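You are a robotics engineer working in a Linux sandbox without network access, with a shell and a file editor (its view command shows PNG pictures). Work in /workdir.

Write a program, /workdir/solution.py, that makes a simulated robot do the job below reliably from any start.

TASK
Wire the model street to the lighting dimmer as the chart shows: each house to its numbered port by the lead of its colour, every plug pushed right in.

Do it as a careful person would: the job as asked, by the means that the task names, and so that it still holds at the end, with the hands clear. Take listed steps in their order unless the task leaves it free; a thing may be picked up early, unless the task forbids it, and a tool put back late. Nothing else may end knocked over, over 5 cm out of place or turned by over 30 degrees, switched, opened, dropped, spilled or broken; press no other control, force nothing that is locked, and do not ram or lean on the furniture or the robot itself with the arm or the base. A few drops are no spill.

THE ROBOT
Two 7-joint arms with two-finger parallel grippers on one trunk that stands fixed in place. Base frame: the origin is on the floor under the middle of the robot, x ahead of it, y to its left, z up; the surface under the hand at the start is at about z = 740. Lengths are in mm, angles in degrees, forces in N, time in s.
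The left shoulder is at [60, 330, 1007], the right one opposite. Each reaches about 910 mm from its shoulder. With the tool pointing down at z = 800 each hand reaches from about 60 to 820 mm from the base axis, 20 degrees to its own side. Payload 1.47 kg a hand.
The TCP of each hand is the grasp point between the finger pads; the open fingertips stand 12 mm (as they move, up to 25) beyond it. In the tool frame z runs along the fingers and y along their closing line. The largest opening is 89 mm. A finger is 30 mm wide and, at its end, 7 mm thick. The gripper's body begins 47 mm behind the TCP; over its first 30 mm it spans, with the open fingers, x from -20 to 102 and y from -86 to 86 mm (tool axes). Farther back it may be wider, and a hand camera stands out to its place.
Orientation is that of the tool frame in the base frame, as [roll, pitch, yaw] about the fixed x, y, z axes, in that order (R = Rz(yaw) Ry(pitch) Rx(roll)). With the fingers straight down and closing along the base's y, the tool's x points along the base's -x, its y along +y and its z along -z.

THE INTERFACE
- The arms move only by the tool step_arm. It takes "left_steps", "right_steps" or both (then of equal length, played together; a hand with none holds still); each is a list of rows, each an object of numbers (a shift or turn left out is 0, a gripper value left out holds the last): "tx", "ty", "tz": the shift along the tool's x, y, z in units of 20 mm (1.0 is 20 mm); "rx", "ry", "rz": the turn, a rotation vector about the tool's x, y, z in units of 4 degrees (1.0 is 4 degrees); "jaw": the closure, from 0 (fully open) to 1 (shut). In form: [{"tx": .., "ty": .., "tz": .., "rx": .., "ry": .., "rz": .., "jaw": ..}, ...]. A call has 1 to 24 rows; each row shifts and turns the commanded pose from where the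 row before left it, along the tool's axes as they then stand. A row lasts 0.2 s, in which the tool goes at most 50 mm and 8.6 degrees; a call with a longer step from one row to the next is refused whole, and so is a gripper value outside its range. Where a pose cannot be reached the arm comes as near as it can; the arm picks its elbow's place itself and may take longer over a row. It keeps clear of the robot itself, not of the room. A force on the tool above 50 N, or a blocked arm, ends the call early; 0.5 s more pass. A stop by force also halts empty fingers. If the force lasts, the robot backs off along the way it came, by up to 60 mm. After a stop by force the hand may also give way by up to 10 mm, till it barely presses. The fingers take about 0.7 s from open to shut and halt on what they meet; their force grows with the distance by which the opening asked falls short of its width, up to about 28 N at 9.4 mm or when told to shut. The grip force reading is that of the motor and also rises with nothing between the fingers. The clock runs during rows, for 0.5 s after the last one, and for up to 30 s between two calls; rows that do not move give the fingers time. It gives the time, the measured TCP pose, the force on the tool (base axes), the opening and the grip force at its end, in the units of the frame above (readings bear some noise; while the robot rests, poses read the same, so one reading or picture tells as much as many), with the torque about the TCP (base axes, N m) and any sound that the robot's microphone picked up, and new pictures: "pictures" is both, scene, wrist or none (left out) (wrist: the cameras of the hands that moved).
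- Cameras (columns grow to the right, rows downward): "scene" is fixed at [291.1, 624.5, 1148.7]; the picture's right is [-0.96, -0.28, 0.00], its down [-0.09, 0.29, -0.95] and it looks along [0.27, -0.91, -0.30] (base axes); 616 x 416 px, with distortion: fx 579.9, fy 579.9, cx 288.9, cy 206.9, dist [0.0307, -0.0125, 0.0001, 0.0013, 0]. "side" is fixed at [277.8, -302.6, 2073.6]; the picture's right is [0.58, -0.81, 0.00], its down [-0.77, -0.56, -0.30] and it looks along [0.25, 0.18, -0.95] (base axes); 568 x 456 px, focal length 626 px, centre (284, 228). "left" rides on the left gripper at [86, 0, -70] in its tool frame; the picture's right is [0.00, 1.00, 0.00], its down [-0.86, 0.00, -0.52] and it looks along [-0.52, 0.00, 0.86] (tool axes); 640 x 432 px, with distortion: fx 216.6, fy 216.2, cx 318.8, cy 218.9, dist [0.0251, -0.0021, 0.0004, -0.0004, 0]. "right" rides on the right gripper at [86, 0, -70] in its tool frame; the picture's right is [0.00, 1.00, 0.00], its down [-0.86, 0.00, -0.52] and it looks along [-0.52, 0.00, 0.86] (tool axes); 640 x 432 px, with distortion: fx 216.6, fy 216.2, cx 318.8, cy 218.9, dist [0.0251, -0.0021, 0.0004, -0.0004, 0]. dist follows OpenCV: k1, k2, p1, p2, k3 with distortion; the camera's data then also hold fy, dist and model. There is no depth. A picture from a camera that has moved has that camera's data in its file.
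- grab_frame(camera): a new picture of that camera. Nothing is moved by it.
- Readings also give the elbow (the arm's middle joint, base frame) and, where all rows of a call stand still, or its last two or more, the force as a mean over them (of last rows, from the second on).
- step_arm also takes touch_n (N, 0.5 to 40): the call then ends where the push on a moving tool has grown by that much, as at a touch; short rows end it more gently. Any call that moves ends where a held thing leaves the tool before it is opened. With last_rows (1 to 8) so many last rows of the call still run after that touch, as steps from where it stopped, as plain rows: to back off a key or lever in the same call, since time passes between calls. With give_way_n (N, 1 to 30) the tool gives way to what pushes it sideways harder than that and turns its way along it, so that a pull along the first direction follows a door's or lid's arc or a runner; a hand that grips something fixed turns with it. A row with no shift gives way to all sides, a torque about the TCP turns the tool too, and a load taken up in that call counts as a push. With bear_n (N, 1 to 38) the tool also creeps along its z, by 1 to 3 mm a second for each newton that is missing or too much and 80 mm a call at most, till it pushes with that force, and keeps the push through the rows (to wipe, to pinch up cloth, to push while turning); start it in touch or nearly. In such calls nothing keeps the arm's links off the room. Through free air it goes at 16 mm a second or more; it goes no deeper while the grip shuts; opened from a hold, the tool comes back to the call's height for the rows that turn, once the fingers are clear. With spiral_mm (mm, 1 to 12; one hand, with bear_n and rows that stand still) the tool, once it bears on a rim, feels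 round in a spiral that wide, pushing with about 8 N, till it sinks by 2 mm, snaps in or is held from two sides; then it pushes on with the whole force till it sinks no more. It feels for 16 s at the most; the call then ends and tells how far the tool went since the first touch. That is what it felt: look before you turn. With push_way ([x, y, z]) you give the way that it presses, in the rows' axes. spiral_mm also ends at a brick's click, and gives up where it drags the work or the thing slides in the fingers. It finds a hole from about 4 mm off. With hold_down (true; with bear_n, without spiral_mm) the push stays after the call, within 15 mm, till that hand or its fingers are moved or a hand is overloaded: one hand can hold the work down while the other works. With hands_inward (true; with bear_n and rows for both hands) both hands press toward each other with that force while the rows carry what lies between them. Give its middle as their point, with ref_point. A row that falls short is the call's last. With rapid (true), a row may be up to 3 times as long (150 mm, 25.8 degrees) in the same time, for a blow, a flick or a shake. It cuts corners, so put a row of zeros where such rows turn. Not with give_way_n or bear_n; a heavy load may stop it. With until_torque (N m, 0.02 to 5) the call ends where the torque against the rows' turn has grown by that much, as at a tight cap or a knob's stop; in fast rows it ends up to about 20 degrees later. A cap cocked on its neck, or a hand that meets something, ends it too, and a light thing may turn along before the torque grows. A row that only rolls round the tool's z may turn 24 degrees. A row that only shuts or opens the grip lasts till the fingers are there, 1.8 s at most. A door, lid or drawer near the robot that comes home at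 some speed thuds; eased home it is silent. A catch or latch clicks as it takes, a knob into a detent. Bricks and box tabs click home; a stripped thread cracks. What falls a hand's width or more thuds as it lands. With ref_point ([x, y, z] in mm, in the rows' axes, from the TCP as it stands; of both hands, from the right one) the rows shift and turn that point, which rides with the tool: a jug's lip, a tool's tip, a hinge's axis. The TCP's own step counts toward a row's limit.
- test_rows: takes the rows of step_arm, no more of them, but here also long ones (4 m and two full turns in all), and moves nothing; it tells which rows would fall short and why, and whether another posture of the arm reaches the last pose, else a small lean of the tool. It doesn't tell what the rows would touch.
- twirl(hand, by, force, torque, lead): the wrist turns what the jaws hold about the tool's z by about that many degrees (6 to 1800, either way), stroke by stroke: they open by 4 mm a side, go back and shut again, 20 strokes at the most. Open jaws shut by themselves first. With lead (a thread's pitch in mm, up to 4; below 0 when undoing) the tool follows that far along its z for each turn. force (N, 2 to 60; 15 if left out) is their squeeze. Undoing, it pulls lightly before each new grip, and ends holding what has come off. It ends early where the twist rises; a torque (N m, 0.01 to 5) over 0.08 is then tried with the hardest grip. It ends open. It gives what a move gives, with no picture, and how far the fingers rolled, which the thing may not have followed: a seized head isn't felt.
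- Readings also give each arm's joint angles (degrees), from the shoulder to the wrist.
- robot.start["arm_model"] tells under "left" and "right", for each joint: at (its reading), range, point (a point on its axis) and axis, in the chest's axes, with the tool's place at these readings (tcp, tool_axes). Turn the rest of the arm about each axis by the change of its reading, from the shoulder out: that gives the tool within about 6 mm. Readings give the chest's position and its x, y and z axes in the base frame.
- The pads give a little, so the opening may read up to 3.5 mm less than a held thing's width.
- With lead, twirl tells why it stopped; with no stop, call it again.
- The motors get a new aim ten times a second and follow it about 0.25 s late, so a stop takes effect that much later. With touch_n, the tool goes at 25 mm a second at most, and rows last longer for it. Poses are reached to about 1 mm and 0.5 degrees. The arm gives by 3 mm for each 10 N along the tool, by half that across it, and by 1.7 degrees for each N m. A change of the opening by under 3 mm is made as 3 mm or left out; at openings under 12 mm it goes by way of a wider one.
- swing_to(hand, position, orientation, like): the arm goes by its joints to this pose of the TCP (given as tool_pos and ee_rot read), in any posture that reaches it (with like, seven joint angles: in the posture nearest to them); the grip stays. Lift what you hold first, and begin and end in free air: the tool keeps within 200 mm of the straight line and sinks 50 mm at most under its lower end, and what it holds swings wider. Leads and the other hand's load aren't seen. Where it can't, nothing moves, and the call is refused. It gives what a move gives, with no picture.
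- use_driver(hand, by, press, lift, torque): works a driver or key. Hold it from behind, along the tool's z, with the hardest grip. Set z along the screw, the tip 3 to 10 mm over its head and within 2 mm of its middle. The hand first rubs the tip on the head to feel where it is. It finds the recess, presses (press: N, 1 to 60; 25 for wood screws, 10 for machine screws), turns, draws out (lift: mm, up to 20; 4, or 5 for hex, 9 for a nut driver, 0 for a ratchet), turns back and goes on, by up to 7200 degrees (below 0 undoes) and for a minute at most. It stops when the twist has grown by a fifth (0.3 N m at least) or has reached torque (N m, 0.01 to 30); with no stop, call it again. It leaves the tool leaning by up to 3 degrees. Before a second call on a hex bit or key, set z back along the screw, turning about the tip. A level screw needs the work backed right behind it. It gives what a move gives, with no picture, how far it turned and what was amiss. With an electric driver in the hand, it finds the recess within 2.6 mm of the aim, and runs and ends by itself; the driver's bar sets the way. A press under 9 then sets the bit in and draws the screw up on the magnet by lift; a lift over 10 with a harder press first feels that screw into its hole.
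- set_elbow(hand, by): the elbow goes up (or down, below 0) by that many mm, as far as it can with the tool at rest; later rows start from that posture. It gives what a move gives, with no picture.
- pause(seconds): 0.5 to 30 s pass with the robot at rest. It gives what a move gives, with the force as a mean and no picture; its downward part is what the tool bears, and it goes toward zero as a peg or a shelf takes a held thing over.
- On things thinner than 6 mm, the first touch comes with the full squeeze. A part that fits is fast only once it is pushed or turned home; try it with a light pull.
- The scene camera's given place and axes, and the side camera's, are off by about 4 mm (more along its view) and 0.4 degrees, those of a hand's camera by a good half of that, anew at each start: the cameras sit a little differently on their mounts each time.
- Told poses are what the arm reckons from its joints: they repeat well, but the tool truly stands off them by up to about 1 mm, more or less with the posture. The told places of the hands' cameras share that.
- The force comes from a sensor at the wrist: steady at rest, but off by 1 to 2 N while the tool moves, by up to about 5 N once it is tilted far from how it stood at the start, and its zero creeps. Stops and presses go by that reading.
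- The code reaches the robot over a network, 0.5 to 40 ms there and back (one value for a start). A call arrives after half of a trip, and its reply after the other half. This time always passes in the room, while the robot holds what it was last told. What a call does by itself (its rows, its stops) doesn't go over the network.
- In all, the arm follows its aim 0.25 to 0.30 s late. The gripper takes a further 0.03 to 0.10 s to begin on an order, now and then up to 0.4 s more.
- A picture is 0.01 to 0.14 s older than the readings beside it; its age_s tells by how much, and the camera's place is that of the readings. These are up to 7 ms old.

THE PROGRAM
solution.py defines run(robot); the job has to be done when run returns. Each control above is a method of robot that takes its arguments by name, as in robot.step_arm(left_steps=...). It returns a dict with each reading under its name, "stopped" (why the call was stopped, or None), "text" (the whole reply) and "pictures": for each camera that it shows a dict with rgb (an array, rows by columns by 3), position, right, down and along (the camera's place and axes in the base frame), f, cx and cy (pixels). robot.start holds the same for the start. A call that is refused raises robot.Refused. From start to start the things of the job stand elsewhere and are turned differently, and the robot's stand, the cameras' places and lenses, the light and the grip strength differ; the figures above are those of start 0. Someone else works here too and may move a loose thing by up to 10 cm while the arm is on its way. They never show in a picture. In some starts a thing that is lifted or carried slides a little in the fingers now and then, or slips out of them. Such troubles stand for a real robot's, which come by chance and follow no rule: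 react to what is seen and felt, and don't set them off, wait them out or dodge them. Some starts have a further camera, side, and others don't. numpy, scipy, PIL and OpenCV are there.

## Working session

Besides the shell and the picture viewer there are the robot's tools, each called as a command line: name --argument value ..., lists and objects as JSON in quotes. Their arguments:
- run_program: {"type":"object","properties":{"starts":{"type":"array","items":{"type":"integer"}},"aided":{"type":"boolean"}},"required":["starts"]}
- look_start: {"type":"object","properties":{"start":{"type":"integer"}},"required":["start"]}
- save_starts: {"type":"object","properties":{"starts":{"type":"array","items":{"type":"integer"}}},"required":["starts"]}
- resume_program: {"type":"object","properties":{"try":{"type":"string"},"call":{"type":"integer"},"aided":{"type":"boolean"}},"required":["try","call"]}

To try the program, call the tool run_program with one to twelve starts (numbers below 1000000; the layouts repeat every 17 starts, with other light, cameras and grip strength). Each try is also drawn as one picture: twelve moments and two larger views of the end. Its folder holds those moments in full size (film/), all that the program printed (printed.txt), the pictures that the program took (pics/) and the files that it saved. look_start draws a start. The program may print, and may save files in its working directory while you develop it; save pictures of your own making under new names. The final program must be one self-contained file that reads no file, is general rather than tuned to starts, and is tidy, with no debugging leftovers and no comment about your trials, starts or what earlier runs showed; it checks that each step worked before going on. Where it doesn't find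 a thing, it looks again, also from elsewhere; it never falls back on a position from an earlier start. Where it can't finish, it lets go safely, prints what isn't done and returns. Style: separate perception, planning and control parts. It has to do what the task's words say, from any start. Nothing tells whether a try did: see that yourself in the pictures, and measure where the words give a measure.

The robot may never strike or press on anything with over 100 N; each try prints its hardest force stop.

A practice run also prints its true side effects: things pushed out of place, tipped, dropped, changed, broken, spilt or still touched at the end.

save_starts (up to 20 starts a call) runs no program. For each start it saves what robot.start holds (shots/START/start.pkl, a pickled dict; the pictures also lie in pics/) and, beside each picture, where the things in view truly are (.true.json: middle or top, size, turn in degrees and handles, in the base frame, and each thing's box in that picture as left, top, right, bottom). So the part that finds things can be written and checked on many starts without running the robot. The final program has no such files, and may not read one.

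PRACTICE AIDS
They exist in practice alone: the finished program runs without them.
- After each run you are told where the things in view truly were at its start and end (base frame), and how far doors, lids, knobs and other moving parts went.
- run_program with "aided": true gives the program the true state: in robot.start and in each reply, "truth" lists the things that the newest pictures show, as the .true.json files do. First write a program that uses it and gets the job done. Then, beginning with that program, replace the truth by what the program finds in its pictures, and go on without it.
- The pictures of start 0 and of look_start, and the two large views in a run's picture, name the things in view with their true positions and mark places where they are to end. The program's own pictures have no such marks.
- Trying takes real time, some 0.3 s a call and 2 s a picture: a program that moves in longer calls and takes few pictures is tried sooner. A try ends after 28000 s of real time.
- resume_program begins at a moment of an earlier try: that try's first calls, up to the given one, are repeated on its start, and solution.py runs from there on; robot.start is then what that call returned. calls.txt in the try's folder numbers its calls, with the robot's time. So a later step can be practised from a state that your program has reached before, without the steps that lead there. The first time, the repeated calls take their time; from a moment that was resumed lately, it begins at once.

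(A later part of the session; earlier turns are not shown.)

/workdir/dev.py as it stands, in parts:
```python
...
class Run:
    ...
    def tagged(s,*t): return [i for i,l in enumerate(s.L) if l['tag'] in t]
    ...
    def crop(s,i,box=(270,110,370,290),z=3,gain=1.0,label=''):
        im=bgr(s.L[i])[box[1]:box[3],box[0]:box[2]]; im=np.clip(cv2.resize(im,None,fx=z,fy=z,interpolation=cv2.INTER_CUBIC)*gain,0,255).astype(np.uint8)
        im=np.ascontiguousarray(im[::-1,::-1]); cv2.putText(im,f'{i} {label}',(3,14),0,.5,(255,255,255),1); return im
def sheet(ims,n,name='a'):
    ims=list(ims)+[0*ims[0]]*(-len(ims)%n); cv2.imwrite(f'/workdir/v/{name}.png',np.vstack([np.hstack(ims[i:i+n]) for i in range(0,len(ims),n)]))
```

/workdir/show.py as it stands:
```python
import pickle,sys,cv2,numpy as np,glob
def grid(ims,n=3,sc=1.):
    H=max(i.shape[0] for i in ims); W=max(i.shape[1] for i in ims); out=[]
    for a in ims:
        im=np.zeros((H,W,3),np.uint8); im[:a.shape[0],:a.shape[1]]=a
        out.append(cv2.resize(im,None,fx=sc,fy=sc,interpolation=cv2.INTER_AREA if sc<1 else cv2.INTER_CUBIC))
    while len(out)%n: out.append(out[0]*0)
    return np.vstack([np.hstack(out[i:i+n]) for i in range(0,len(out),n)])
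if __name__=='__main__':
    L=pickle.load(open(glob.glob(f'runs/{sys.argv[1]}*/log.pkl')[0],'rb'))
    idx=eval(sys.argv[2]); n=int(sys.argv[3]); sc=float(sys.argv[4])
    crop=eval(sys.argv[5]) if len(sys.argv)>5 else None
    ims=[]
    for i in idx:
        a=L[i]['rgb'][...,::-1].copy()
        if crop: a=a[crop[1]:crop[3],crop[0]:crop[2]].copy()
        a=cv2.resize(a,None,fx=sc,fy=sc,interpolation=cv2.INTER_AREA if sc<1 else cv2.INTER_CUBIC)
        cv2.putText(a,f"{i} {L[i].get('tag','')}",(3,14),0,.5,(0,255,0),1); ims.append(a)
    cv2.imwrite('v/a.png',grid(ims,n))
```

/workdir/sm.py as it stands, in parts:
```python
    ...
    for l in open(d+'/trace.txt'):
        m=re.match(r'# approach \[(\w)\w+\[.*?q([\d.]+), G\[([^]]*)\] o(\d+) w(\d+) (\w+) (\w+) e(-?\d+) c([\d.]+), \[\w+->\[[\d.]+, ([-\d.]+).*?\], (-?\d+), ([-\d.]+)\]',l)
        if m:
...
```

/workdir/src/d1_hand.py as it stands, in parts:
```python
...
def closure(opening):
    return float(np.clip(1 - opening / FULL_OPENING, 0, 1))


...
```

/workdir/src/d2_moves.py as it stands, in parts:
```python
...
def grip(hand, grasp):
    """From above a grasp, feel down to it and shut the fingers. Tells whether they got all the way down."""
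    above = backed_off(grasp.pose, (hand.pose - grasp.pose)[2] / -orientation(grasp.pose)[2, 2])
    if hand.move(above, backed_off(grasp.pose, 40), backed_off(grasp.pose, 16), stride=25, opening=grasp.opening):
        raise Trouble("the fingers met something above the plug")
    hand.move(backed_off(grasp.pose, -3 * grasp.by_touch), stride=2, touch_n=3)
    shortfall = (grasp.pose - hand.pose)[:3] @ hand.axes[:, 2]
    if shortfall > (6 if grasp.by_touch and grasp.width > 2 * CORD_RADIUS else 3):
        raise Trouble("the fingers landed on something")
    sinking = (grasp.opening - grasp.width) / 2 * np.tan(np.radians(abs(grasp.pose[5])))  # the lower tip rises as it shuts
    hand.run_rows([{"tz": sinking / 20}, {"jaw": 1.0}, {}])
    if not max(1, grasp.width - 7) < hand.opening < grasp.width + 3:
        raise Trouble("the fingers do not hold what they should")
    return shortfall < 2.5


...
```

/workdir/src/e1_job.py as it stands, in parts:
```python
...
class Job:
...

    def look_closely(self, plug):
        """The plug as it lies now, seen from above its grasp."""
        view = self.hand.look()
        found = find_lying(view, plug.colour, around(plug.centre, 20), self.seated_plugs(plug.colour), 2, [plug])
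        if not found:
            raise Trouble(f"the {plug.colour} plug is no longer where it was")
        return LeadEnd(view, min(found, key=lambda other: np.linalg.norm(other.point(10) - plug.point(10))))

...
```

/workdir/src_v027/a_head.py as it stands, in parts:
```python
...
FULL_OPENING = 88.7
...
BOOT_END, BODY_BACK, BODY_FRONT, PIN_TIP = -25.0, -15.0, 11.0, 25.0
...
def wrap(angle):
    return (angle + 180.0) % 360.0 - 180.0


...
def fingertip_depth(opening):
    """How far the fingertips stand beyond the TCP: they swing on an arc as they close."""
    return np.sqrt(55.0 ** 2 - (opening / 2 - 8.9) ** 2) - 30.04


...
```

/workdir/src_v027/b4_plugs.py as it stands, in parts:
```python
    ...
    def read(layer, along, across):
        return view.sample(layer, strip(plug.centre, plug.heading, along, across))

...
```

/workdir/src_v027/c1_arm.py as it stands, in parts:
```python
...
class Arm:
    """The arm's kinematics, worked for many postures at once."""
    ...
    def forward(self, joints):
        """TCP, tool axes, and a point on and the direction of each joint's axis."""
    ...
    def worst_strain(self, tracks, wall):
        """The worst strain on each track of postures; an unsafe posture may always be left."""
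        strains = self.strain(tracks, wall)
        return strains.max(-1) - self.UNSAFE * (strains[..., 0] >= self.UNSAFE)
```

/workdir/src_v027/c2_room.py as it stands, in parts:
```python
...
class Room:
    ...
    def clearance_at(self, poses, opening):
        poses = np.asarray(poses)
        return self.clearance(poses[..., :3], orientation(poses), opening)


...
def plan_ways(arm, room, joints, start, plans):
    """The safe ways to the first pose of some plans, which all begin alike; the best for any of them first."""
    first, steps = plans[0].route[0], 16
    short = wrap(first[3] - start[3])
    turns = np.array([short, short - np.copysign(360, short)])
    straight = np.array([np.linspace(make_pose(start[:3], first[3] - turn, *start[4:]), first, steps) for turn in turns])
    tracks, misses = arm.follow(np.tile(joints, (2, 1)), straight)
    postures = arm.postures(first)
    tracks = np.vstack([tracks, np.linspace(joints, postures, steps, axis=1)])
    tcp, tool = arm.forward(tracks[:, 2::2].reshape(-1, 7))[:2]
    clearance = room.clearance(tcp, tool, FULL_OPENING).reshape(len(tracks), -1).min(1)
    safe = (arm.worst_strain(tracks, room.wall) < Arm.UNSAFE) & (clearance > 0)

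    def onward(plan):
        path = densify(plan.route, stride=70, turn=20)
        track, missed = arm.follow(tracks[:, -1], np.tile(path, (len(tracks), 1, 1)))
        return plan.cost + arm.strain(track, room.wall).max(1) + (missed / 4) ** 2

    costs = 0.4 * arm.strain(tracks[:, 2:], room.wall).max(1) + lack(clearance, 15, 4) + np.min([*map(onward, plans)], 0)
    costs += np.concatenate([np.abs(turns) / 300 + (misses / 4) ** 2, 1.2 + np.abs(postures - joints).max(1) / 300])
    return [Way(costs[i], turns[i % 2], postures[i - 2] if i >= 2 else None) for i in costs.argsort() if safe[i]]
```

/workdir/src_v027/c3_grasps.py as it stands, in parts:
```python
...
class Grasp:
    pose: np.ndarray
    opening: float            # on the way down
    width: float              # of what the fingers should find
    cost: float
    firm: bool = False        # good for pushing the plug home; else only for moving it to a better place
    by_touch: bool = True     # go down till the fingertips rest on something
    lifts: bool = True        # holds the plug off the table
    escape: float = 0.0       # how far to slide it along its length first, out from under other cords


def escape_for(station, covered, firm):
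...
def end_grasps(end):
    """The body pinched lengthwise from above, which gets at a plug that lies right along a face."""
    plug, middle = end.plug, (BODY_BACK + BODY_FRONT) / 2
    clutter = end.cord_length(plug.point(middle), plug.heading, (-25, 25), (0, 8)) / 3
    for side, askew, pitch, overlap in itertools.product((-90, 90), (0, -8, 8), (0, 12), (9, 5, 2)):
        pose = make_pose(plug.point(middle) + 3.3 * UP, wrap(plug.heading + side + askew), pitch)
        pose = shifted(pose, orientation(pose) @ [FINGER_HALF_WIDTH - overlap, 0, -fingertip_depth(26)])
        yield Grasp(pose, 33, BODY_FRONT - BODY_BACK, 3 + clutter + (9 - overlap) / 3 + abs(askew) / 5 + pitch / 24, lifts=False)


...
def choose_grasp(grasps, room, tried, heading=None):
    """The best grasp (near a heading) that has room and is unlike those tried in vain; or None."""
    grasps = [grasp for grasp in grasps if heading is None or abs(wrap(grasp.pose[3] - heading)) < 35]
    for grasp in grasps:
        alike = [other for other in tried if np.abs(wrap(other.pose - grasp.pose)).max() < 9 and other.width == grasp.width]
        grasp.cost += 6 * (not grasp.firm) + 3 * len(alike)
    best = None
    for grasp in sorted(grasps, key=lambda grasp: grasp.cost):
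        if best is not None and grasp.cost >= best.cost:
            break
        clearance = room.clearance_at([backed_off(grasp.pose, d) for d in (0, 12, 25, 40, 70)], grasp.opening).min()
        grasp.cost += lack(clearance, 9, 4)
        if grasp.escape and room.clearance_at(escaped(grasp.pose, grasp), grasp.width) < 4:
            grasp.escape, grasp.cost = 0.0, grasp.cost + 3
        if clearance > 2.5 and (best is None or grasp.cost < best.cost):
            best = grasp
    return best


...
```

```bash
cd /workdir && grep -n "# approach \[red\|# slide\|pic .* look_closely" runs/027_start83/trace.txt | tail -32 | sed 's/\[to->.*//; s/# slide None \[G.*c[0-9.]*, /   slide /' | cut -c1-150 | paste - - - | sed 's/[0-9]*://g; s/look_closely//; s/# approach//' | cut -c1-200; python3 - <<'P'
from dev import *
R=Run('027',83); I=R.tagged('look_closely')[-12:]
sheet([cv2.resize(R.crop(i,(130,20,510,330),1,1.1),(380,310)) for i in I],4)
P
```

```text
   pic 20 	 [red[440.7, -200.1, 746.0] h-116 q0.86, G[444.2, -192.9, 764.9, -115.9, 0.0, 0.0] o24 w12 touch firm e0 c0.0, 	   pic 22 look_closely
 [red[509.4, -248.0, 746.0] h-107 q0.85, G[511.7, -240.3, 769.5, -106.8, 0.0, 0.0] o18 w12 high loose e-21 c18.2, 	   slide [-48, 132, 0]]	   pic 24 
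 [red[522.1, -216.1, 746.0] h-87 q0.86, G[522.2, -219.1, 769.5, -87.3, 0.0, 0.0] o24 w12 high loose e-11 c11.7, 	   slide [48, 12, 0]]	   pic 26 
 [red[547.4, -199.3, 746.0] h-78 q0.85, G[548.0, -202.2, 769.5, -77.9, 0.0, 0.0] o24 w12 high loose e0 c12.0, 	   slide [42, 18, 0]]	   pic 28 
 [red[582.2, -187.9, 746.0] h-71 q0.86, G[579.6, -180.3, 769.5, -71.3, 0.0, 0.0] o24 w12 high loose e-12 c12.6, 	   slide [-36, -24, 0]]	   pic 30 
 [red[541.8, -198.0, 746.0] h-91 q0.85, G[541.9, -190.0, 769.5, -90.9, 0.0, 0.0] o24 w12 high loose e0 c13.0, 	   slide [42, 18, 0]]	   pic 32 
 [red[579.4, -187.4, 746.0] h-75 q0.86, G[580.2, -190.3, 769.5, -74.6, 0.0, 0.0] o24 w12 high loose e-12 c15.5, 	   slide [24, -6, 0]]	   pic 34 
 [red[593.2, -185.4, 746.0] h-70 q0.85, G[590.5, -177.9, 769.5, -70.3, 0.0, 0.0] o24 w12 high loose e-12 c12.1, 	   slide [-42, -24, 0]]	   pic 36 
 [red[547.4, -196.1, 746.0] h-92 q0.86, G[547.3, -199.1, 769.5, -91.5, 0.0, 0.0] o24 w12 high loose e0 c14.0, 	   slide [36, 12, 0]]	   pic 38 
   pic 39 	 [red[581.0, -187.1, 746.0] h-78 q1.01, G[574.7, -186.4, 774.1, 12.2, 0.0, 0.0] o33 w26 touch loose e0 c13.0, 	   slide [18, 6, 0]]
   pic 41 	 [red[598.6, -181.0, 746.0] h-74 q0.85, G[593.0, -174.3, 766.8, -74.2, 0.0, 10.0] o18 w12 touch firm e0 c1.0, 	
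```

View /workdir/v/a.png

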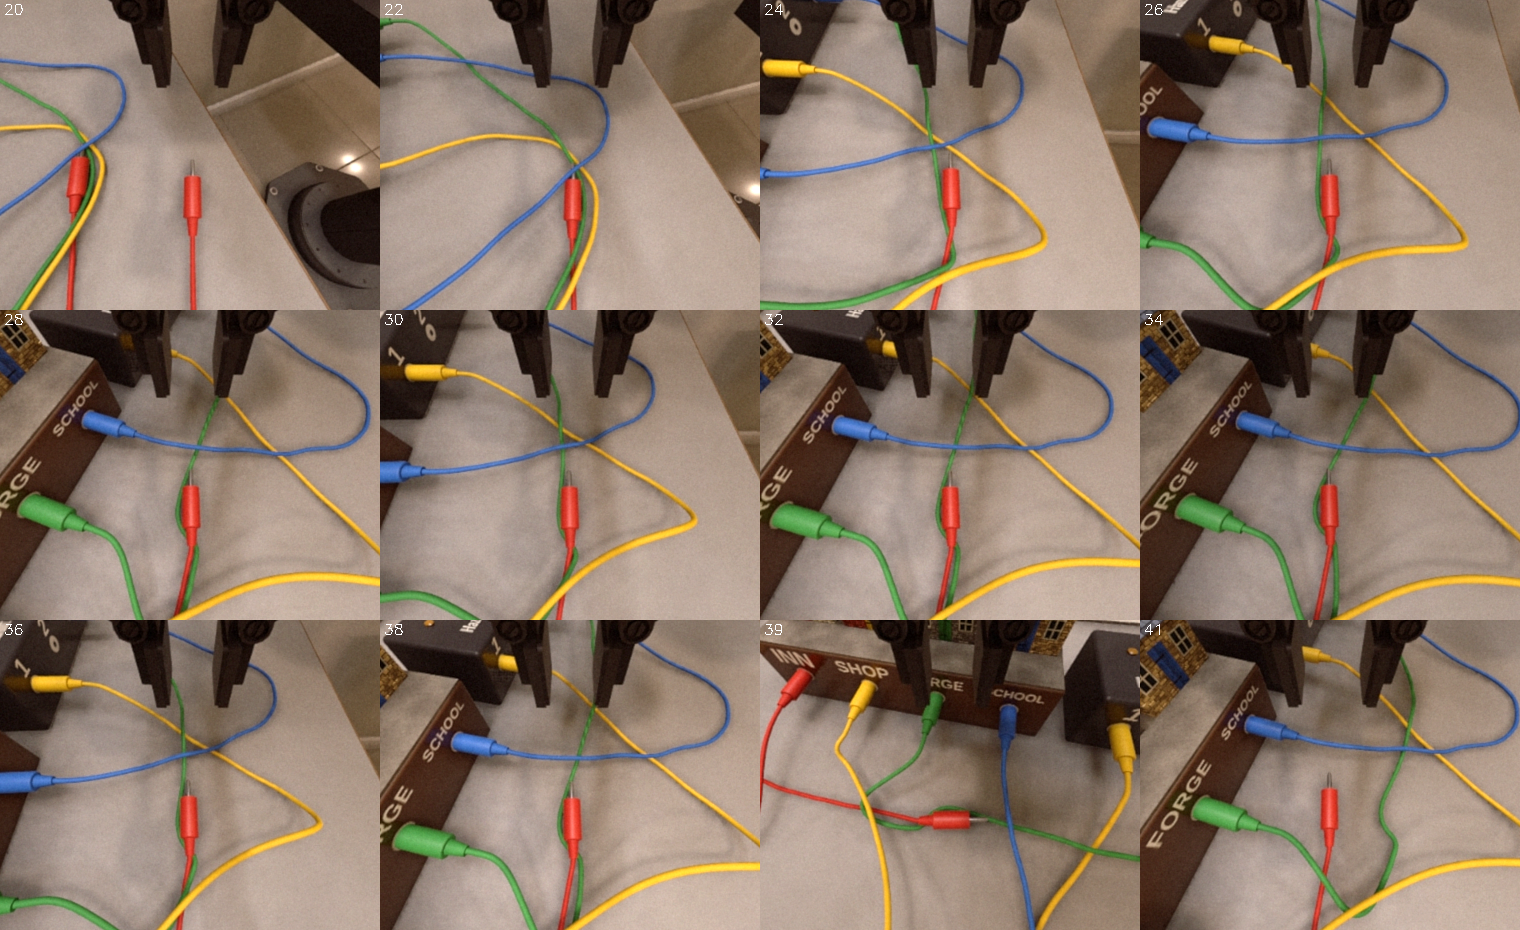

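```bash
cd /workdir && python3 - <<'P'
def sub(p,old,new):
    s=open(p).read(); assert s.count(old)==1,(p,old,s.count(old)); open(p,'w').write(s.replace(old,new))
sub('src/c2_room.py','''    tcp, tool = arm.forward(tracks[:, 2::2].reshape(-1, 7))[:2]
    clearance = room.clearance(tcp, tool, FULL_OPENING).reshape(len(tracks), -1).min(1)
    safe = (arm.worst_strain(tracks, room.wall) < Arm.UNSAFE) & (clearance > 0)
''','''    tcp, tool = arm.forward(tracks[:, 2::2].reshape(-1, 7))[:2]
    clearance = room.clearance(tcp, tool, FULL_OPENING).reshape(len(tracks), -1).min(1)
    least = min(0, room.clearance_at(start, FULL_OPENING) - 5)  # a tight place may always be left
    safe = (arm.worst_strain(tracks, room.wall) < Arm.UNSAFE) & (clearance > least)
''')
sub('src/c3_grasps.py','''    escape: float = 0.0       # how far to slide it along its length first, out from under other cords
''','''    escape: float = 0.0       # how far to slide it along its length first, out from under other cords
    shut_to: float = 0.0      # the opening asked of the fingers as they grip
''')
sub('src/c3_grasps.py','''        yield Grasp(pose, 33, BODY_FRONT - BODY_BACK, 3 + clutter + (9 - overlap) / 3 + abs(askew) / 5 + pitch / 24, lifts=False)
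''','''        cost = 3 + clutter + (9 - overlap) / 3 + abs(askew) / 5 + pitch / 24
        yield Grasp(pose, length + 7, length, cost, lifts=False, shut_to=length - 4)
''')
sub('src/c3_grasps.py','''    plug, middle = end.plug, (BODY_BACK + BODY_FRONT) / 2
''','''    plug, middle, length = end.plug, (BODY_BACK + BODY_FRONT) / 2, BODY_FRONT - BODY_BACK
''')
sub('src/c3_grasps.py','-fingertip_depth(26)]','-fingertip_depth(length)]')
sub('src/c3_grasps.py','''    for grasp in grasps:
        alike = [other for other in tried if np.abs(wrap(other.pose - grasp.pose)).max() < 9 and other.width == grasp.width]
        grasp.cost += 6 * (not grasp.firm) + 3 * len(alike)
''','''    for grasp in grasps:
        gaps = [np.abs(wrap(other.pose - grasp.pose)).max() for other in tried if other.kind == grasp.kind]
        grasp.cost += 3 * sum(gap < 9 for gap in gaps)
        if not grasp.firm:
            grasp.cost += 6 + 1.5 * max(0, sum(gap < 70 for gap in gaps) - 1)
''')
sub('src/c3_grasps.py','''    shut_to: float = 0.0      # the opening asked of the fingers as they grip
''','''    shut_to: float = 0.0      # the opening asked of the fingers as they grip

    @property
    def kind(self):
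        return self.width, self.by_touch
''')
sub('src/d2_moves.py','''{"jaw": 1.0}, {}])''','''{"jaw": closure(grasp.shut_to)}, {}])''')
P
./mk.sh
```

```text
(no output)
```

save_starts --starts '[83,4015,4032,4049,4004,4021,4038,4055,4016,4033,4011,4028,4010,4027,4001,4002,4003,4005,4006,4007]'

```text
shots/83: start.pkl, pics/000_scene.true.json, pics/000_right.true.json, pics/000_left.true.json, pics/000_side.true.json
shots/4015: start.pkl, pics/000_scene.true.json, pics/000_right.true.json, pics/000_left.true.json, pics/000_side.true.json
shots/4032: start.pkl, pics/000_scene.true.json, pics/000_right.true.json, pics/000_left.true.json, pics/000_side.true.json
shots/4049: start.pkl, pics/000_scene.true.json, pics/000_right.true.json, pics/000_left.true.json, pics/000_side.true.json
shots/4004: start.pkl, pics/000_scene.true.json, pics/000_right.true.json, pics/000_left.true.json, pics/000_side.true.json
shots/4021: start.pkl, pics/000_scene.true.json, pics/000_right.true.json, pics/000_left.true.json, pics/000_side.true.json
shots/4038: start.pkl, pics/000_scene.true.json, pics/000_right.true.json, pics/000_left.true.json, pics/000_side.true.json
shots/4055: start.pkl, pics/000_scene.true.json, pics/000_right.true.json, pics/000_left.true.json, pics/000_side.true.json
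shots/4016: start.pkl, pics/000_scene.true.json, pics/000_right.true.json, pics/000_left.true.json, pics/000_side.true.json
shots/4033: start.pkl, pics/000_scene.true.json, pics/000_right.true.json, pics/000_left.true.json, pics/000_side.true.json
shots/4011: start.pkl, pics/000_scene.true.json, pics/000_right.true.json, pics/000_left.true.json, pics/000_side.true.json
shots/4028: start.pkl, pics/000_scene.true.json, pics/000_right.true.json, pics/000_left.true.json, pics/000_side.true.json
shots/4010: start.pkl, pics/000_scene.true.json, pics/000_right.true.json, pics/000_left.true.json, pics/000_side.true.json
shots/4027: start.pkl, pics/000_scene.true.json, pics/000_right.true.json, pics/000_left.true.json, pics/000_side.true.json
shots/4001: start.pkl, pics/000_scene.true.json, pics/000_right.true.json, pics/000_left.true.json, pics/000_side.true.json
shots/4002: start.pkl, pics/000_scene.true.json, pics/000_right.true.json, pics/000_left.true.json, pics/000_side.true.json
shots/4003: start.pkl, pics/000_scene.true.json, pics/000_right.true.json, pics/000_left.true.json, pics/000_side.true.json
shots/4005: start.pkl, pics/000_scene.true.json, pics/000_right.true.json, pics/000_left.true.json, pics/000_side.true.json
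shots/4006: start.pkl, pics/000_scene.true.json, pics/000_right.true.json, pics/000_left.true.json, pics/000_side.true.json
shots/4007: start.pkl, pics/000_scene.true.json, pics/000_right.true.json, pics/000_left.true.json, pics/000_side.true.json
```

```bash
cd /workdir && ls && wc -l src/*.py solution.py && cat mk.sh && cat e20.py
```

```text
__pycache__
dev.py
e1.py
e10.py
e11.py
e12.py
e13.py
e14.py
e15.py
e16.py
e17.py
e18.py
e19.py
e2.py
e20.py
e21.py
e3.py
e4.py
e5.py
e6.py
e7.py
e8.py
fcal.py
geo.py
inj.py
kin.py
lay.py
lst.py
mk.sh
mock.py
pics
res.sh
runs
sh.py
sheet.py
sheet2.py
shots
show.py
sm.py
snap.py
solution.py
src
src_v013
src_v017
src_v019
src_v022
src_v023
src_v025
src_v027
start0
t.py
tr.sh
v
x1.py
x2.py
xlib.py
   149 src/a_head.py
   144 src/b1_view.py
    97 src/b2_sockets.py
   122 src/b3_chart.py
   239 src/b4_plugs.py
    90 src/c1_arm.py
   117 src/c2_room.py
   220 src/c3_grasps.py
   103 src/d1_hand.py
   177 src/d2_moves.py
   331 src/e1_job.py
    79 src/z_debug.py
  1868 solution.py
  3736 total
#!/bin/sh
# mk.sh [final]
cd /workdir
if [ "$1" = final ]; then cat src/[a-y]*.py > solution.py; else cat src/*.py > solution.py; fi
python3 -m py_compile solution.py && (python3 -m pyflakes solution.py 2>/dev/null; true)
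python3 - <<'P'
import ast,collections,glob
src=''.join(open(f).read() for f in sorted(glob.glob('/workdir/src/[a-y]*.py'))); t=ast.parse(src); names=[]
for n in t.body:
    if isinstance(n,(ast.FunctionDef,ast.ClassDef)): names.append(n.name)
    elif isinstance(n,ast.Assign): names+=[x.id for y in n.targets for x in ast.walk(y) if isinstance(x,ast.Name)]
d=[k for k,v in collections.Counter(names).items() if v>1]
if d: print('DUPLICATES',d)
used=collections.Counter([x.id for x in ast.walk(t) if isinstance(x,ast.Name) and isinstance(x.ctx,ast.Load)]+[x.attr for x in ast.walk(t) if isinstance(x,ast.Attribute)])
meth=[m.name for n in t.body if isinstance(n,ast.ClassDef) for m in n.body if isinstance(m,ast.FunctionDef) and not m.name.startswith('__')]
u=[n for n in names+meth if not used[n] and n!='run']
if u: print('UNUSED',u)
P
from dev import *
import re
# all swings of runs: straying of the straight joint path
def stray(arm,q0,q1):
    tr=np.linspace(q0,q1,21); tcp=arm.forward(tr)[0]; a,b=tcp[0],tcp[-1]
    t=np.clip((tcp-a)@(b-a)/((b-a)@(b-a)+1e-9),0,1); return np.linalg.norm(tcp-a-t[:,None]*(b-a),axis=1).max(), min(a[2],b[2])-tcp[:,2].min()
s=pickle.load(open('shots/61/start.pkl','rb')); arm=Arm(s,'right'); R=Run('023',61)
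q=np.array([116,48,-111,143,66,44,143.]); st=make_pose([509.2,-269.4,944.7],0,28)
goal=make_pose(R.room.middle+[10,0,275],0,42)
w=plan_way(arm,R.room,q,st,[[goal]])[0]; print(w, stray(arm,q,w.posture))
out=[]
for f in sorted(glob.glob('runs/02[23]*/trace.txt')):
    prev=None
    for l in open(f):
        m=re.search(r' q \[([^\]]*)\]',l)
        if not m: continue
        qq=np.array([float(x) for x in m.group(1).split(',')]); t=float(l.split()[2])
        if 'SWING' in l and prev is not None: out.append((*stray(arm,prev,qq),np.abs(qq-prev).max(),t-pt))
        prev,pt=qq,t
out=np.array(out); print(len(out)); print(np.percentile(out,[50,90,97,100],axis=0)); print(out[np.argsort(-out[:,0])[:12]]); print(out[np.argsort(-out[:,1])[:8]])
class Rb: pass
for n in list(range(17))+[55,61,62]:
    r=Rb(); r.start=pickle.load(open(f'shots/{n}/start.pkl','rb')); h=Hand(r,'left')
    print(n,[round(h.strain_on([make_pose([260,310,990],hd)])) for hd in (-60,-30,0,30,60,90)])
```

```bash
cd /workdir && cat src/a_head.py src/b1_view.py src/b2_sockets.py
```

```text
"""Wire the model street to the lighting dimmer as the chart shows.

The right hand does the work and its camera does all the looking; the left hand is parked.
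It finds the two rows of sockets, reads the chart against their labels, and then takes one
plug after the other from the table and pushes it home, looking afresh before each.

Parts: geometry, perception, planning, control, the job.
Lengths are in mm and angles in degrees, in the base frame unless said otherwise.
A pose is [x, y, z, heading, pitch, lean]; see `orientation`.
"""
import itertools
from dataclasses import dataclass
from functools import cached_property

import cv2
import numpy as np
from scipy.ndimage import gaussian_filter, map_coordinates, maximum_filter
from scipy.optimize import least_squares
from scipy.spatial.transform import Rotation

# ======================================================================================
# Geometry
# ======================================================================================

TABLE_Z = 740.0
UP = np.array([0.0, 0.0, 1.0])
FINGERS_DOWN = np.diag([-1.0, 1.0, -1.0])

FULL_OPENING = 88.7
FINGER_HALF_WIDTH = 15.0
FINGER_THICKNESS = 7.0

# A jack plug along its own axis, from its middle: boot, body, pin.
BOOT_END, BODY_BACK, BODY_FRONT, PIN_TIP = -25.0, -15.0, 11.0, 25.0
BODY_RADIUS, PIN_RADIUS, CORD_RADIUS = 6.0, 1.75, 2.0
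BOOT_RADII = (2.6, 3.6)

RING_RADIUS, HOLE_RADIUS = 7.0, 2.3


def unit(vector):
    return vector / np.linalg.norm(vector, axis=-1, keepdims=True)


def wrap(angle):
    return (angle + 180.0) % 360.0 - 180.0


def direction(heading, tilt=0.0):
    heading, tilt = np.radians(heading), np.radians(tilt)
    return np.array([np.cos(heading) * np.cos(tilt), np.sin(heading) * np.cos(tilt), np.sin(tilt)])


def heading_of(vector):
    return float(np.degrees(np.arctan2(vector[1], vector[0])))


def orientation(pose):
    """The tool's axes at a pose, or at many.

    With all angles 0 the fingers point down and the tool's front (its -x, away from the
    camera) looks along the base's x. Heading turns the front about the vertical, pitch swings
    the fingers forward, and lean tips the wrist to the right.
    """
    angles = np.asarray(pose, float)[..., 3:] * [1, -1, 1]
    turns = Rotation.from_euler("ZYX", angles.reshape(-1, 3), degrees=True).as_matrix()
    return (turns @ FINGERS_DOWN).reshape(angles.shape[:-1] + (3, 3))


def make_pose(position, heading=0.0, pitch=0.0, lean=0.0):
    return np.array([*position, heading, pitch, lean], float)


def pose_from_axes(position, axes):
    angles = Rotation.from_matrix(axes @ FINGERS_DOWN).as_euler("ZYX", degrees=True)
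    return make_pose(position, *(angles * [1, -1, 1]))


def shifted(pose, shift):
    return pose + [*shift, 0, 0, 0]


def backed_off(pose, distance):
    """The pose drawn back along the fingers."""
    return shifted(pose, -distance * orientation(pose)[:, 2])


def densify(waypoints, stride, turn=7.5):
    """Poses through the waypoints, at most stride mm and turn degrees apart."""
    poses = [waypoints[0]]
    for a, b in zip(waypoints, waypoints[1:]):
        count = max(1, np.linalg.norm((b - a)[:3]) / stride, np.linalg.norm((b - a)[3:]) / turn)
        poses.extend(np.linspace(a, b, int(np.ceil(count)) + 1)[1:])
    return np.array(poses)


def fingertip_depth(opening):
    """How far the fingertips stand beyond the TCP: they swing on an arc as they close."""
    return np.sqrt(55.0 ** 2 - (opening / 2 - 8.9) ** 2) - 30.04


def box_corners(xs, ys, zs):
    return np.array(list(itertools.product(xs, ys, zs)), float)


@dataclass
class Plug:
    colour: str
    centre: np.ndarray
    heading: float      # where the pin points
    tilt: float = 0.0   # pin up
    quality: float = 0.0

    @property
    def axis(self):
        return direction(self.heading, self.tilt)

    def point(self, along):
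        return self.centre + np.multiply.outer(along, self.axis)


@dataclass
class Socket:
    centre: np.ndarray
    heading: float      # the way in

    @property
    def inward(self):
        return direction(self.heading)

    @property
    def left(self):
        return direction(self.heading + 90)

    def plug(self, colour, gap=0.0):
        """A plug in this socket, with a gap between its body and the face."""
        return Plug(colour, self.centre - (BODY_FRONT + gap) * self.inward, self.heading)


def middle_of(row):
    return (row[0].centre + row[-1].centre) / 2


class Trouble(Exception):
    """A step did not work out."""


class Stuck(Exception):
    """The job cannot go on."""


# ======================================================================================
# Perception
# ======================================================================================

CAMERA_MOUNT = np.array([85.5, 0.0, -70.0])  # tool frame, before calibration

# Hue, its leeway, and the saturation at which a pixel counts as half covered.
LEAD_COLOURS = {"red": (2, 13, 0.34), "yellow": (53, 17, 0.45), "green": (125, 40, 0.21), "blue": (220, 35, 0.32)}


class View:
    """A picture of the hand camera, with the pose and the opening at which it was taken."""

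    def __init__(self, picture, tcp, tool, opening, mount, white=(1.0, 1.0, 1.0)):
        self.rgb = picture["rgb"].astype(np.float32) / np.asarray(white, np.float32)
        self.tcp, self.tool, self.opening = tcp, tool, opening
        self.position = tcp + tool @ mount
        self.axes = np.array([picture["right"], picture["down"], picture["along"]], float).T
        self.focal = np.array([picture["f"], picture.get("fy", picture["f"])])
        self.middle = np.array([picture["cx"], picture["cy"]])
        self.distortion = np.array(picture.get("dist", np.zeros(5)), float)
        self.grey = self.rgb.mean(2)
        self.clear = self._clear_of_gripper()

    def from_tool(self, points):
        return np.asarray(points) @ self.tool.T + self.tcp

    def depth(self, points):
        return (np.asarray(points) - self.position) @ self.axes[:, 2]

    def project(self, points):
        local = (np.asarray(points, float) - self.position) @ self.axes
        x, y = np.moveaxis(np.clip(local[..., :2] / np.maximum(local[..., 2:], 1.0), -2.5, 2.5), -1, 0)
        k1, k2, p1, p2, k3 = self.distortion
        r2 = x * x + y * y
        radial = 1 + r2 * (k1 + r2 * (k2 + r2 * k3))
        u = x * radial + 2 * p1 * x * y + p2 * (r2 + 2 * x * x)
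        v = y * radial + p1 * (r2 + 2 * y * y) + 2 * p2 * x * y
        return np.stack([u, v], -1) * self.focal + self.middle

    def sample(self, layer, points, outside=0.0):
        """A layer of this picture, read off where the points appear."""
        pixels = self.project(points).astype(np.float32)
        grid = pixels.reshape(-1, pixels.shape[-2], 2)
        values = cv2.remap(layer, grid, None, cv2.INTER_LINEAR, borderValue=(outside,) * 4)
        return values.reshape(pixels.shape[:-1] + layer.shape[2:])

    def colour_cover(self, colour, darkest=0.3):
        """How far each pixel is covered by a lead's colour, from 0 to 1."""
        middle, leeway, half = LEAD_COLOURS[colour]
        hue, saturation, value = cv2.split(cv2.cvtColor(self.rgb, cv2.COLOR_RGB2HSV))
        lit = np.clip(2.5 * saturation * value / darkest - 0.8, 0, 1) * np.clip(2 * value / darkest - 2, 0, 1)
        near_hue = np.clip((leeway - np.abs(wrap(hue - middle))) / 6 + 0.5, 0, 1)
        return self.clear * lit * near_hue * np.clip(saturation / half - 0.5, 0, 1)

    @cached_property
    def colours(self):
        return {colour: self.colour_cover(colour) for colour in LEAD_COLOURS}

    def other_colours(self, colour):
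        return np.max([cover for name, cover in self.colours.items() if name != colour], 0)

    @cached_property
    def unhidden(self):
        """For each colour, 1 where neither the gripper nor another lead may hide it."""
        return {colour: self.clear * (1 - cv2.dilate(self.other_colours(colour), np.ones((3, 3), np.uint8)))
                for colour in LEAD_COLOURS}

    @cached_property
    def shine(self):
        """From 0 to 1, how much whiter than the table around it each pixel is."""
        whiteness = self.rgb.min(2)
        around = cv2.medianBlur(np.uint8(np.clip(100 * self.grey, 1, 255)), 21) / np.float32(100)
        return self.clear * np.clip(4 * (whiteness / around - 1.02), 0, 1)

    def _clear_of_gripper(self):
        """1 where the picture shows the room, 0 where the gripper is in the way."""
        clear = np.ones(self.grey.shape, np.float32)
        half, tip = self.opening / 2, fingertip_depth(self.opening)
        parts = [box_corners((-20, 31), (-60, 60), (-75, -45))]
        for side in (-1, 1):
            def across(*offsets):
                return side * (half + np.array(offsets))
            parts += [box_corners((-15, 15), across(0, FINGER_THICKNESS), (tip, tip - 45)),
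                      box_corners((-15, 15), across(0, 13.5), (tip - 13, tip - 45)),
                      np.vstack([box_corners((-9, 9), across(0, 22), (tip - 33, tip - 50)),
                                 box_corners((-9, 9), across(10, 54), (-38, -55))])]
        for corners in parts:
            outline = cv2.convexHull(np.round(self.project(self.from_tool(corners))).astype(np.int32))
            cv2.fillConvexPoly(clear, outline, 0.0)
        return clear


def table_white(view, sockets):
    """The colour of the grey table before the sockets; later pictures are divided by it."""
    points = np.array([[s.centre - d * s.inward for d in range(20, 150, 5)] for s in sockets])
    points[..., 2] = TABLE_Z
    return np.median(view.sample(view.rgb, points)[view.sample(view.clear, points) > 0.5], 0)


def fingertip_edges():
    """Points on the open fingertips' outline, with the edge's way and the way out (tool frame)."""
    edges = []
    for s in (-1, 1):
        edges += [((15, s * 51.7, 9.75), (15, s * 51.7, 0.75), (0, s, 0)),
                  ((15, s * 47.35, 11.75), (15, s * 50.5, 11.75), (0, 0, 1)),
                  ((11, s * 44.35, 12.06), (-10, s * 44.35, 12.06), (0, -s, 0)),
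                  ((-14.5, s * 44.35, 9.0), (-14.5, s * 44.35, -4.0), (0, -s, 0))]
    start, end, outward = np.array(edges, float).transpose(1, 0, 2)
    return (np.linspace(start, end, 8).reshape(-1, 3), np.tile(unit(end - start), (8, 1)), np.tile(outward, (8, 1)))


def find_edges(view, points, along, outward, reach):
    """The nearest dark-to-light edge across each model edge: pixels, normals, and which were seen."""
    pixels = view.project(points)
    normals = unit((view.project(points + 0.1 * along) - pixels)[:, ::-1] * [1, -1])
    normals *= np.sign(((view.project(points + 0.1 * outward) - pixels) * normals).sum(1))[:, None]
    steps = np.arange(-reach - 1, reach + 1.01, 0.125)
    probes = pixels[:, None] + steps[:, None] * normals[:, None]
    profile = map_coordinates(gaussian_filter(view.grey, 0.7), [probes[..., 1], probes[..., 0]], order=3)
    rise = profile[:, 16:] - profile[:, :-16]
    best, rows = rise.argmax(1), np.arange(len(rise))
    dark_side, level = profile[rows, np.maximum(best - 4, 0)], np.median(view.grey)
    seen = (rise[rows, best] > 0.14 * level) & (dark_side < 0.5 * level) & (best > 0) & (best < rise.shape[1] - 1)
    return pixels + normals * steps[best + 8, None], normals, seen


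def calibrate_mount(views):
    """The camera's true place on the hand, from where the open fingertips appear."""
    points, along, outward = fingertip_edges()
    offset = np.zeros(3)
    for reach in (8, 5, 2.5, 2):
        found = [find_edges(view, view.from_tool(points - offset), along @ view.tool.T, outward @ view.tool.T, reach)
                 for view in views]

        def misfit(trial):
            gaps = [((view.project(view.from_tool(points - trial)) - pixels) * normals).sum(1)[seen]
                    for view, (pixels, normals, seen) in zip(views, found)]
            return np.concatenate(gaps + [0.1 * trial])

        offset = least_squares(misfit, offset, loss="soft_l1", f_scale=0.3).x
    return CAMERA_MOUNT + offset


# ---- Sockets --------------------------------------------------------------------------

def ring_template(scale, blur):
    """A light ring with its dark hole on a dark face, at scale mm a pixel."""
    fine = np.arange(-4 * round(10 / scale), 4 * round(10 / scale) + 1) * scale / 4
    radius = np.hypot(*np.meshgrid(fine, fine))
    ring = ((radius > HOLE_RADIUS) & (radius < RING_RADIUS)).astype(np.float32)
    return np.ascontiguousarray(gaussian_filter(ring, 4 * blur / scale)[::4, ::4])


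def ring_match(view, plane, template):
    """How much each point of a grid looks like a ring's middle; -1 where that can't be seen."""
    margin = len(template) // 2
    match = cv2.matchTemplate(view.sample(view.grey, plane), template, cv2.TM_CCOEFF_NORMED)
    size = 2 * round(0.7 * margin) + 1
    seen = cv2.erode(view.sample(view.clear, plane), np.ones((size, size), np.uint8))
    return np.pad(np.where(seen[margin:-margin, margin:-margin] > 0.5, match, -1), margin, constant_values=-1)


def face_grid(socket, across, up):
    """Points on the socket's face, laid out like a picture of it."""
    return socket.centre - across[None, :, None] * socket.left + up[:, None, None] * UP


def find_rings(views):
    """Sweep an upright plane over the table: rings are where two views both show one."""
    xs, ys, zs = np.arange(420.0, 800, 2), np.arange(-560.0, 260), TABLE_Z + np.arange(5.0, 76)
    template, plane = ring_template(1.0, 1.2), np.dstack(np.broadcast_arrays(0.0, ys[None], zs[:, None]))
    volume = np.array([np.sort([ring_match(view, plane + [x, 0, 0], template) for view in views], 0)[-2] for x in xs])
    i, k, j = np.nonzero((volume > 0.55) & (volume == maximum_filter(volume, (9, 9, 9))))
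    order = np.argsort(-volume[i, k, j])[:60]
    return np.column_stack([xs[i], ys[j], zs[k]])[order], volume[i, k, j][order]


def guess_rows(views, count=4):
    """Level rows of evenly spaced rings, each from left to right; the likeliest first."""
    rings, scores = find_rings(views)
    rows = []
    for first, last in itertools.permutations(rings, 2):
        span = first - last
        if 90 < span[1] < 300 and abs(span[0]) < 0.4 * span[1] and abs(span[2]) < 8:
            gaps = np.linalg.norm((np.linspace(first, last, count)[:, None] - rings) / [2.5, 1, 1.5], axis=2)
            if gaps.min(1).max() < 6:
                rows.append((scores[gaps.argmin(1)].sum() - 0.03 * gaps.min(1).sum(), socket_row(first, last, count)))
    return [row for _, row in sorted(rows, key=lambda row: -row[0])]


def find_socket_rows(views):
    """The two rows of sockets, the left one first; or None."""
    rows = []
    for guess in guess_rows(views)[:20]:
        if all(guess[0].centre[1] < row[-1].centre[1] - 30 or guess[-1].centre[1] > row[0].centre[1] + 30 for row in rows):
            row = refine_row(guess, views)
            if row_shows(row, views):
                rows.append(row)
    return sorted(rows, key=lambda row: -row[0].centre[1]) if len(rows) == 2 else None


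def socket_row(first, last, count):
    return [Socket(centre, heading_of(first - last) - 90) for centre in np.linspace(first, last, count)]


def sight_ring(view, socket, reach):
    """The point of the face at which this view shows the socket's ring, and how well it does."""
    scale = 0.25
    steps = np.arange(-reach - 10, reach + 10.01, scale)
    plane = face_grid(socket, steps, steps)
    match = ring_match(view, plane, ring_template(scale, 0.9 * view.depth(socket.centre) / view.focal[0]))
    best = np.unravel_index(match.argmax(), match.shape)
    return plane[best], match[best]


def refine_row(row, views):
    """Fit a level, evenly spaced row to the rings in all views."""
    for reach in (6, 3):
        sightings = [(view, index, *sight_ring(view, socket, reach))
                     for view in views for index, socket in enumerate(row)]
        sightings = [(view, index, view.project(point)) for view, index, point, match in sightings if match > 0.75]

        def ends(values):
            return np.array([*values[:2], values[4]]), values[2:]

        def misfit(values):
            centres = np.linspace(*ends(values), len(row))
            gaps = [view.project(centres[index]) - pixel for view, index, pixel in sightings]
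            return np.concatenate(gaps + [0.02 * (values - guess)])

        guess = np.array([*row[0].centre[:2], *row[-1].centre])
        row = socket_row(*ends(least_squares(misfit, guess, loss="soft_l1", f_scale=0.5).x), len(row))
    return row


def row_shows(row, views):
    """Whether at least two views plainly show each ring of the row where it should be."""
    return all(sum(sight_ring(view, socket, 1.5)[1] > 0.8 for view in views) >= 2 for socket in row)
```

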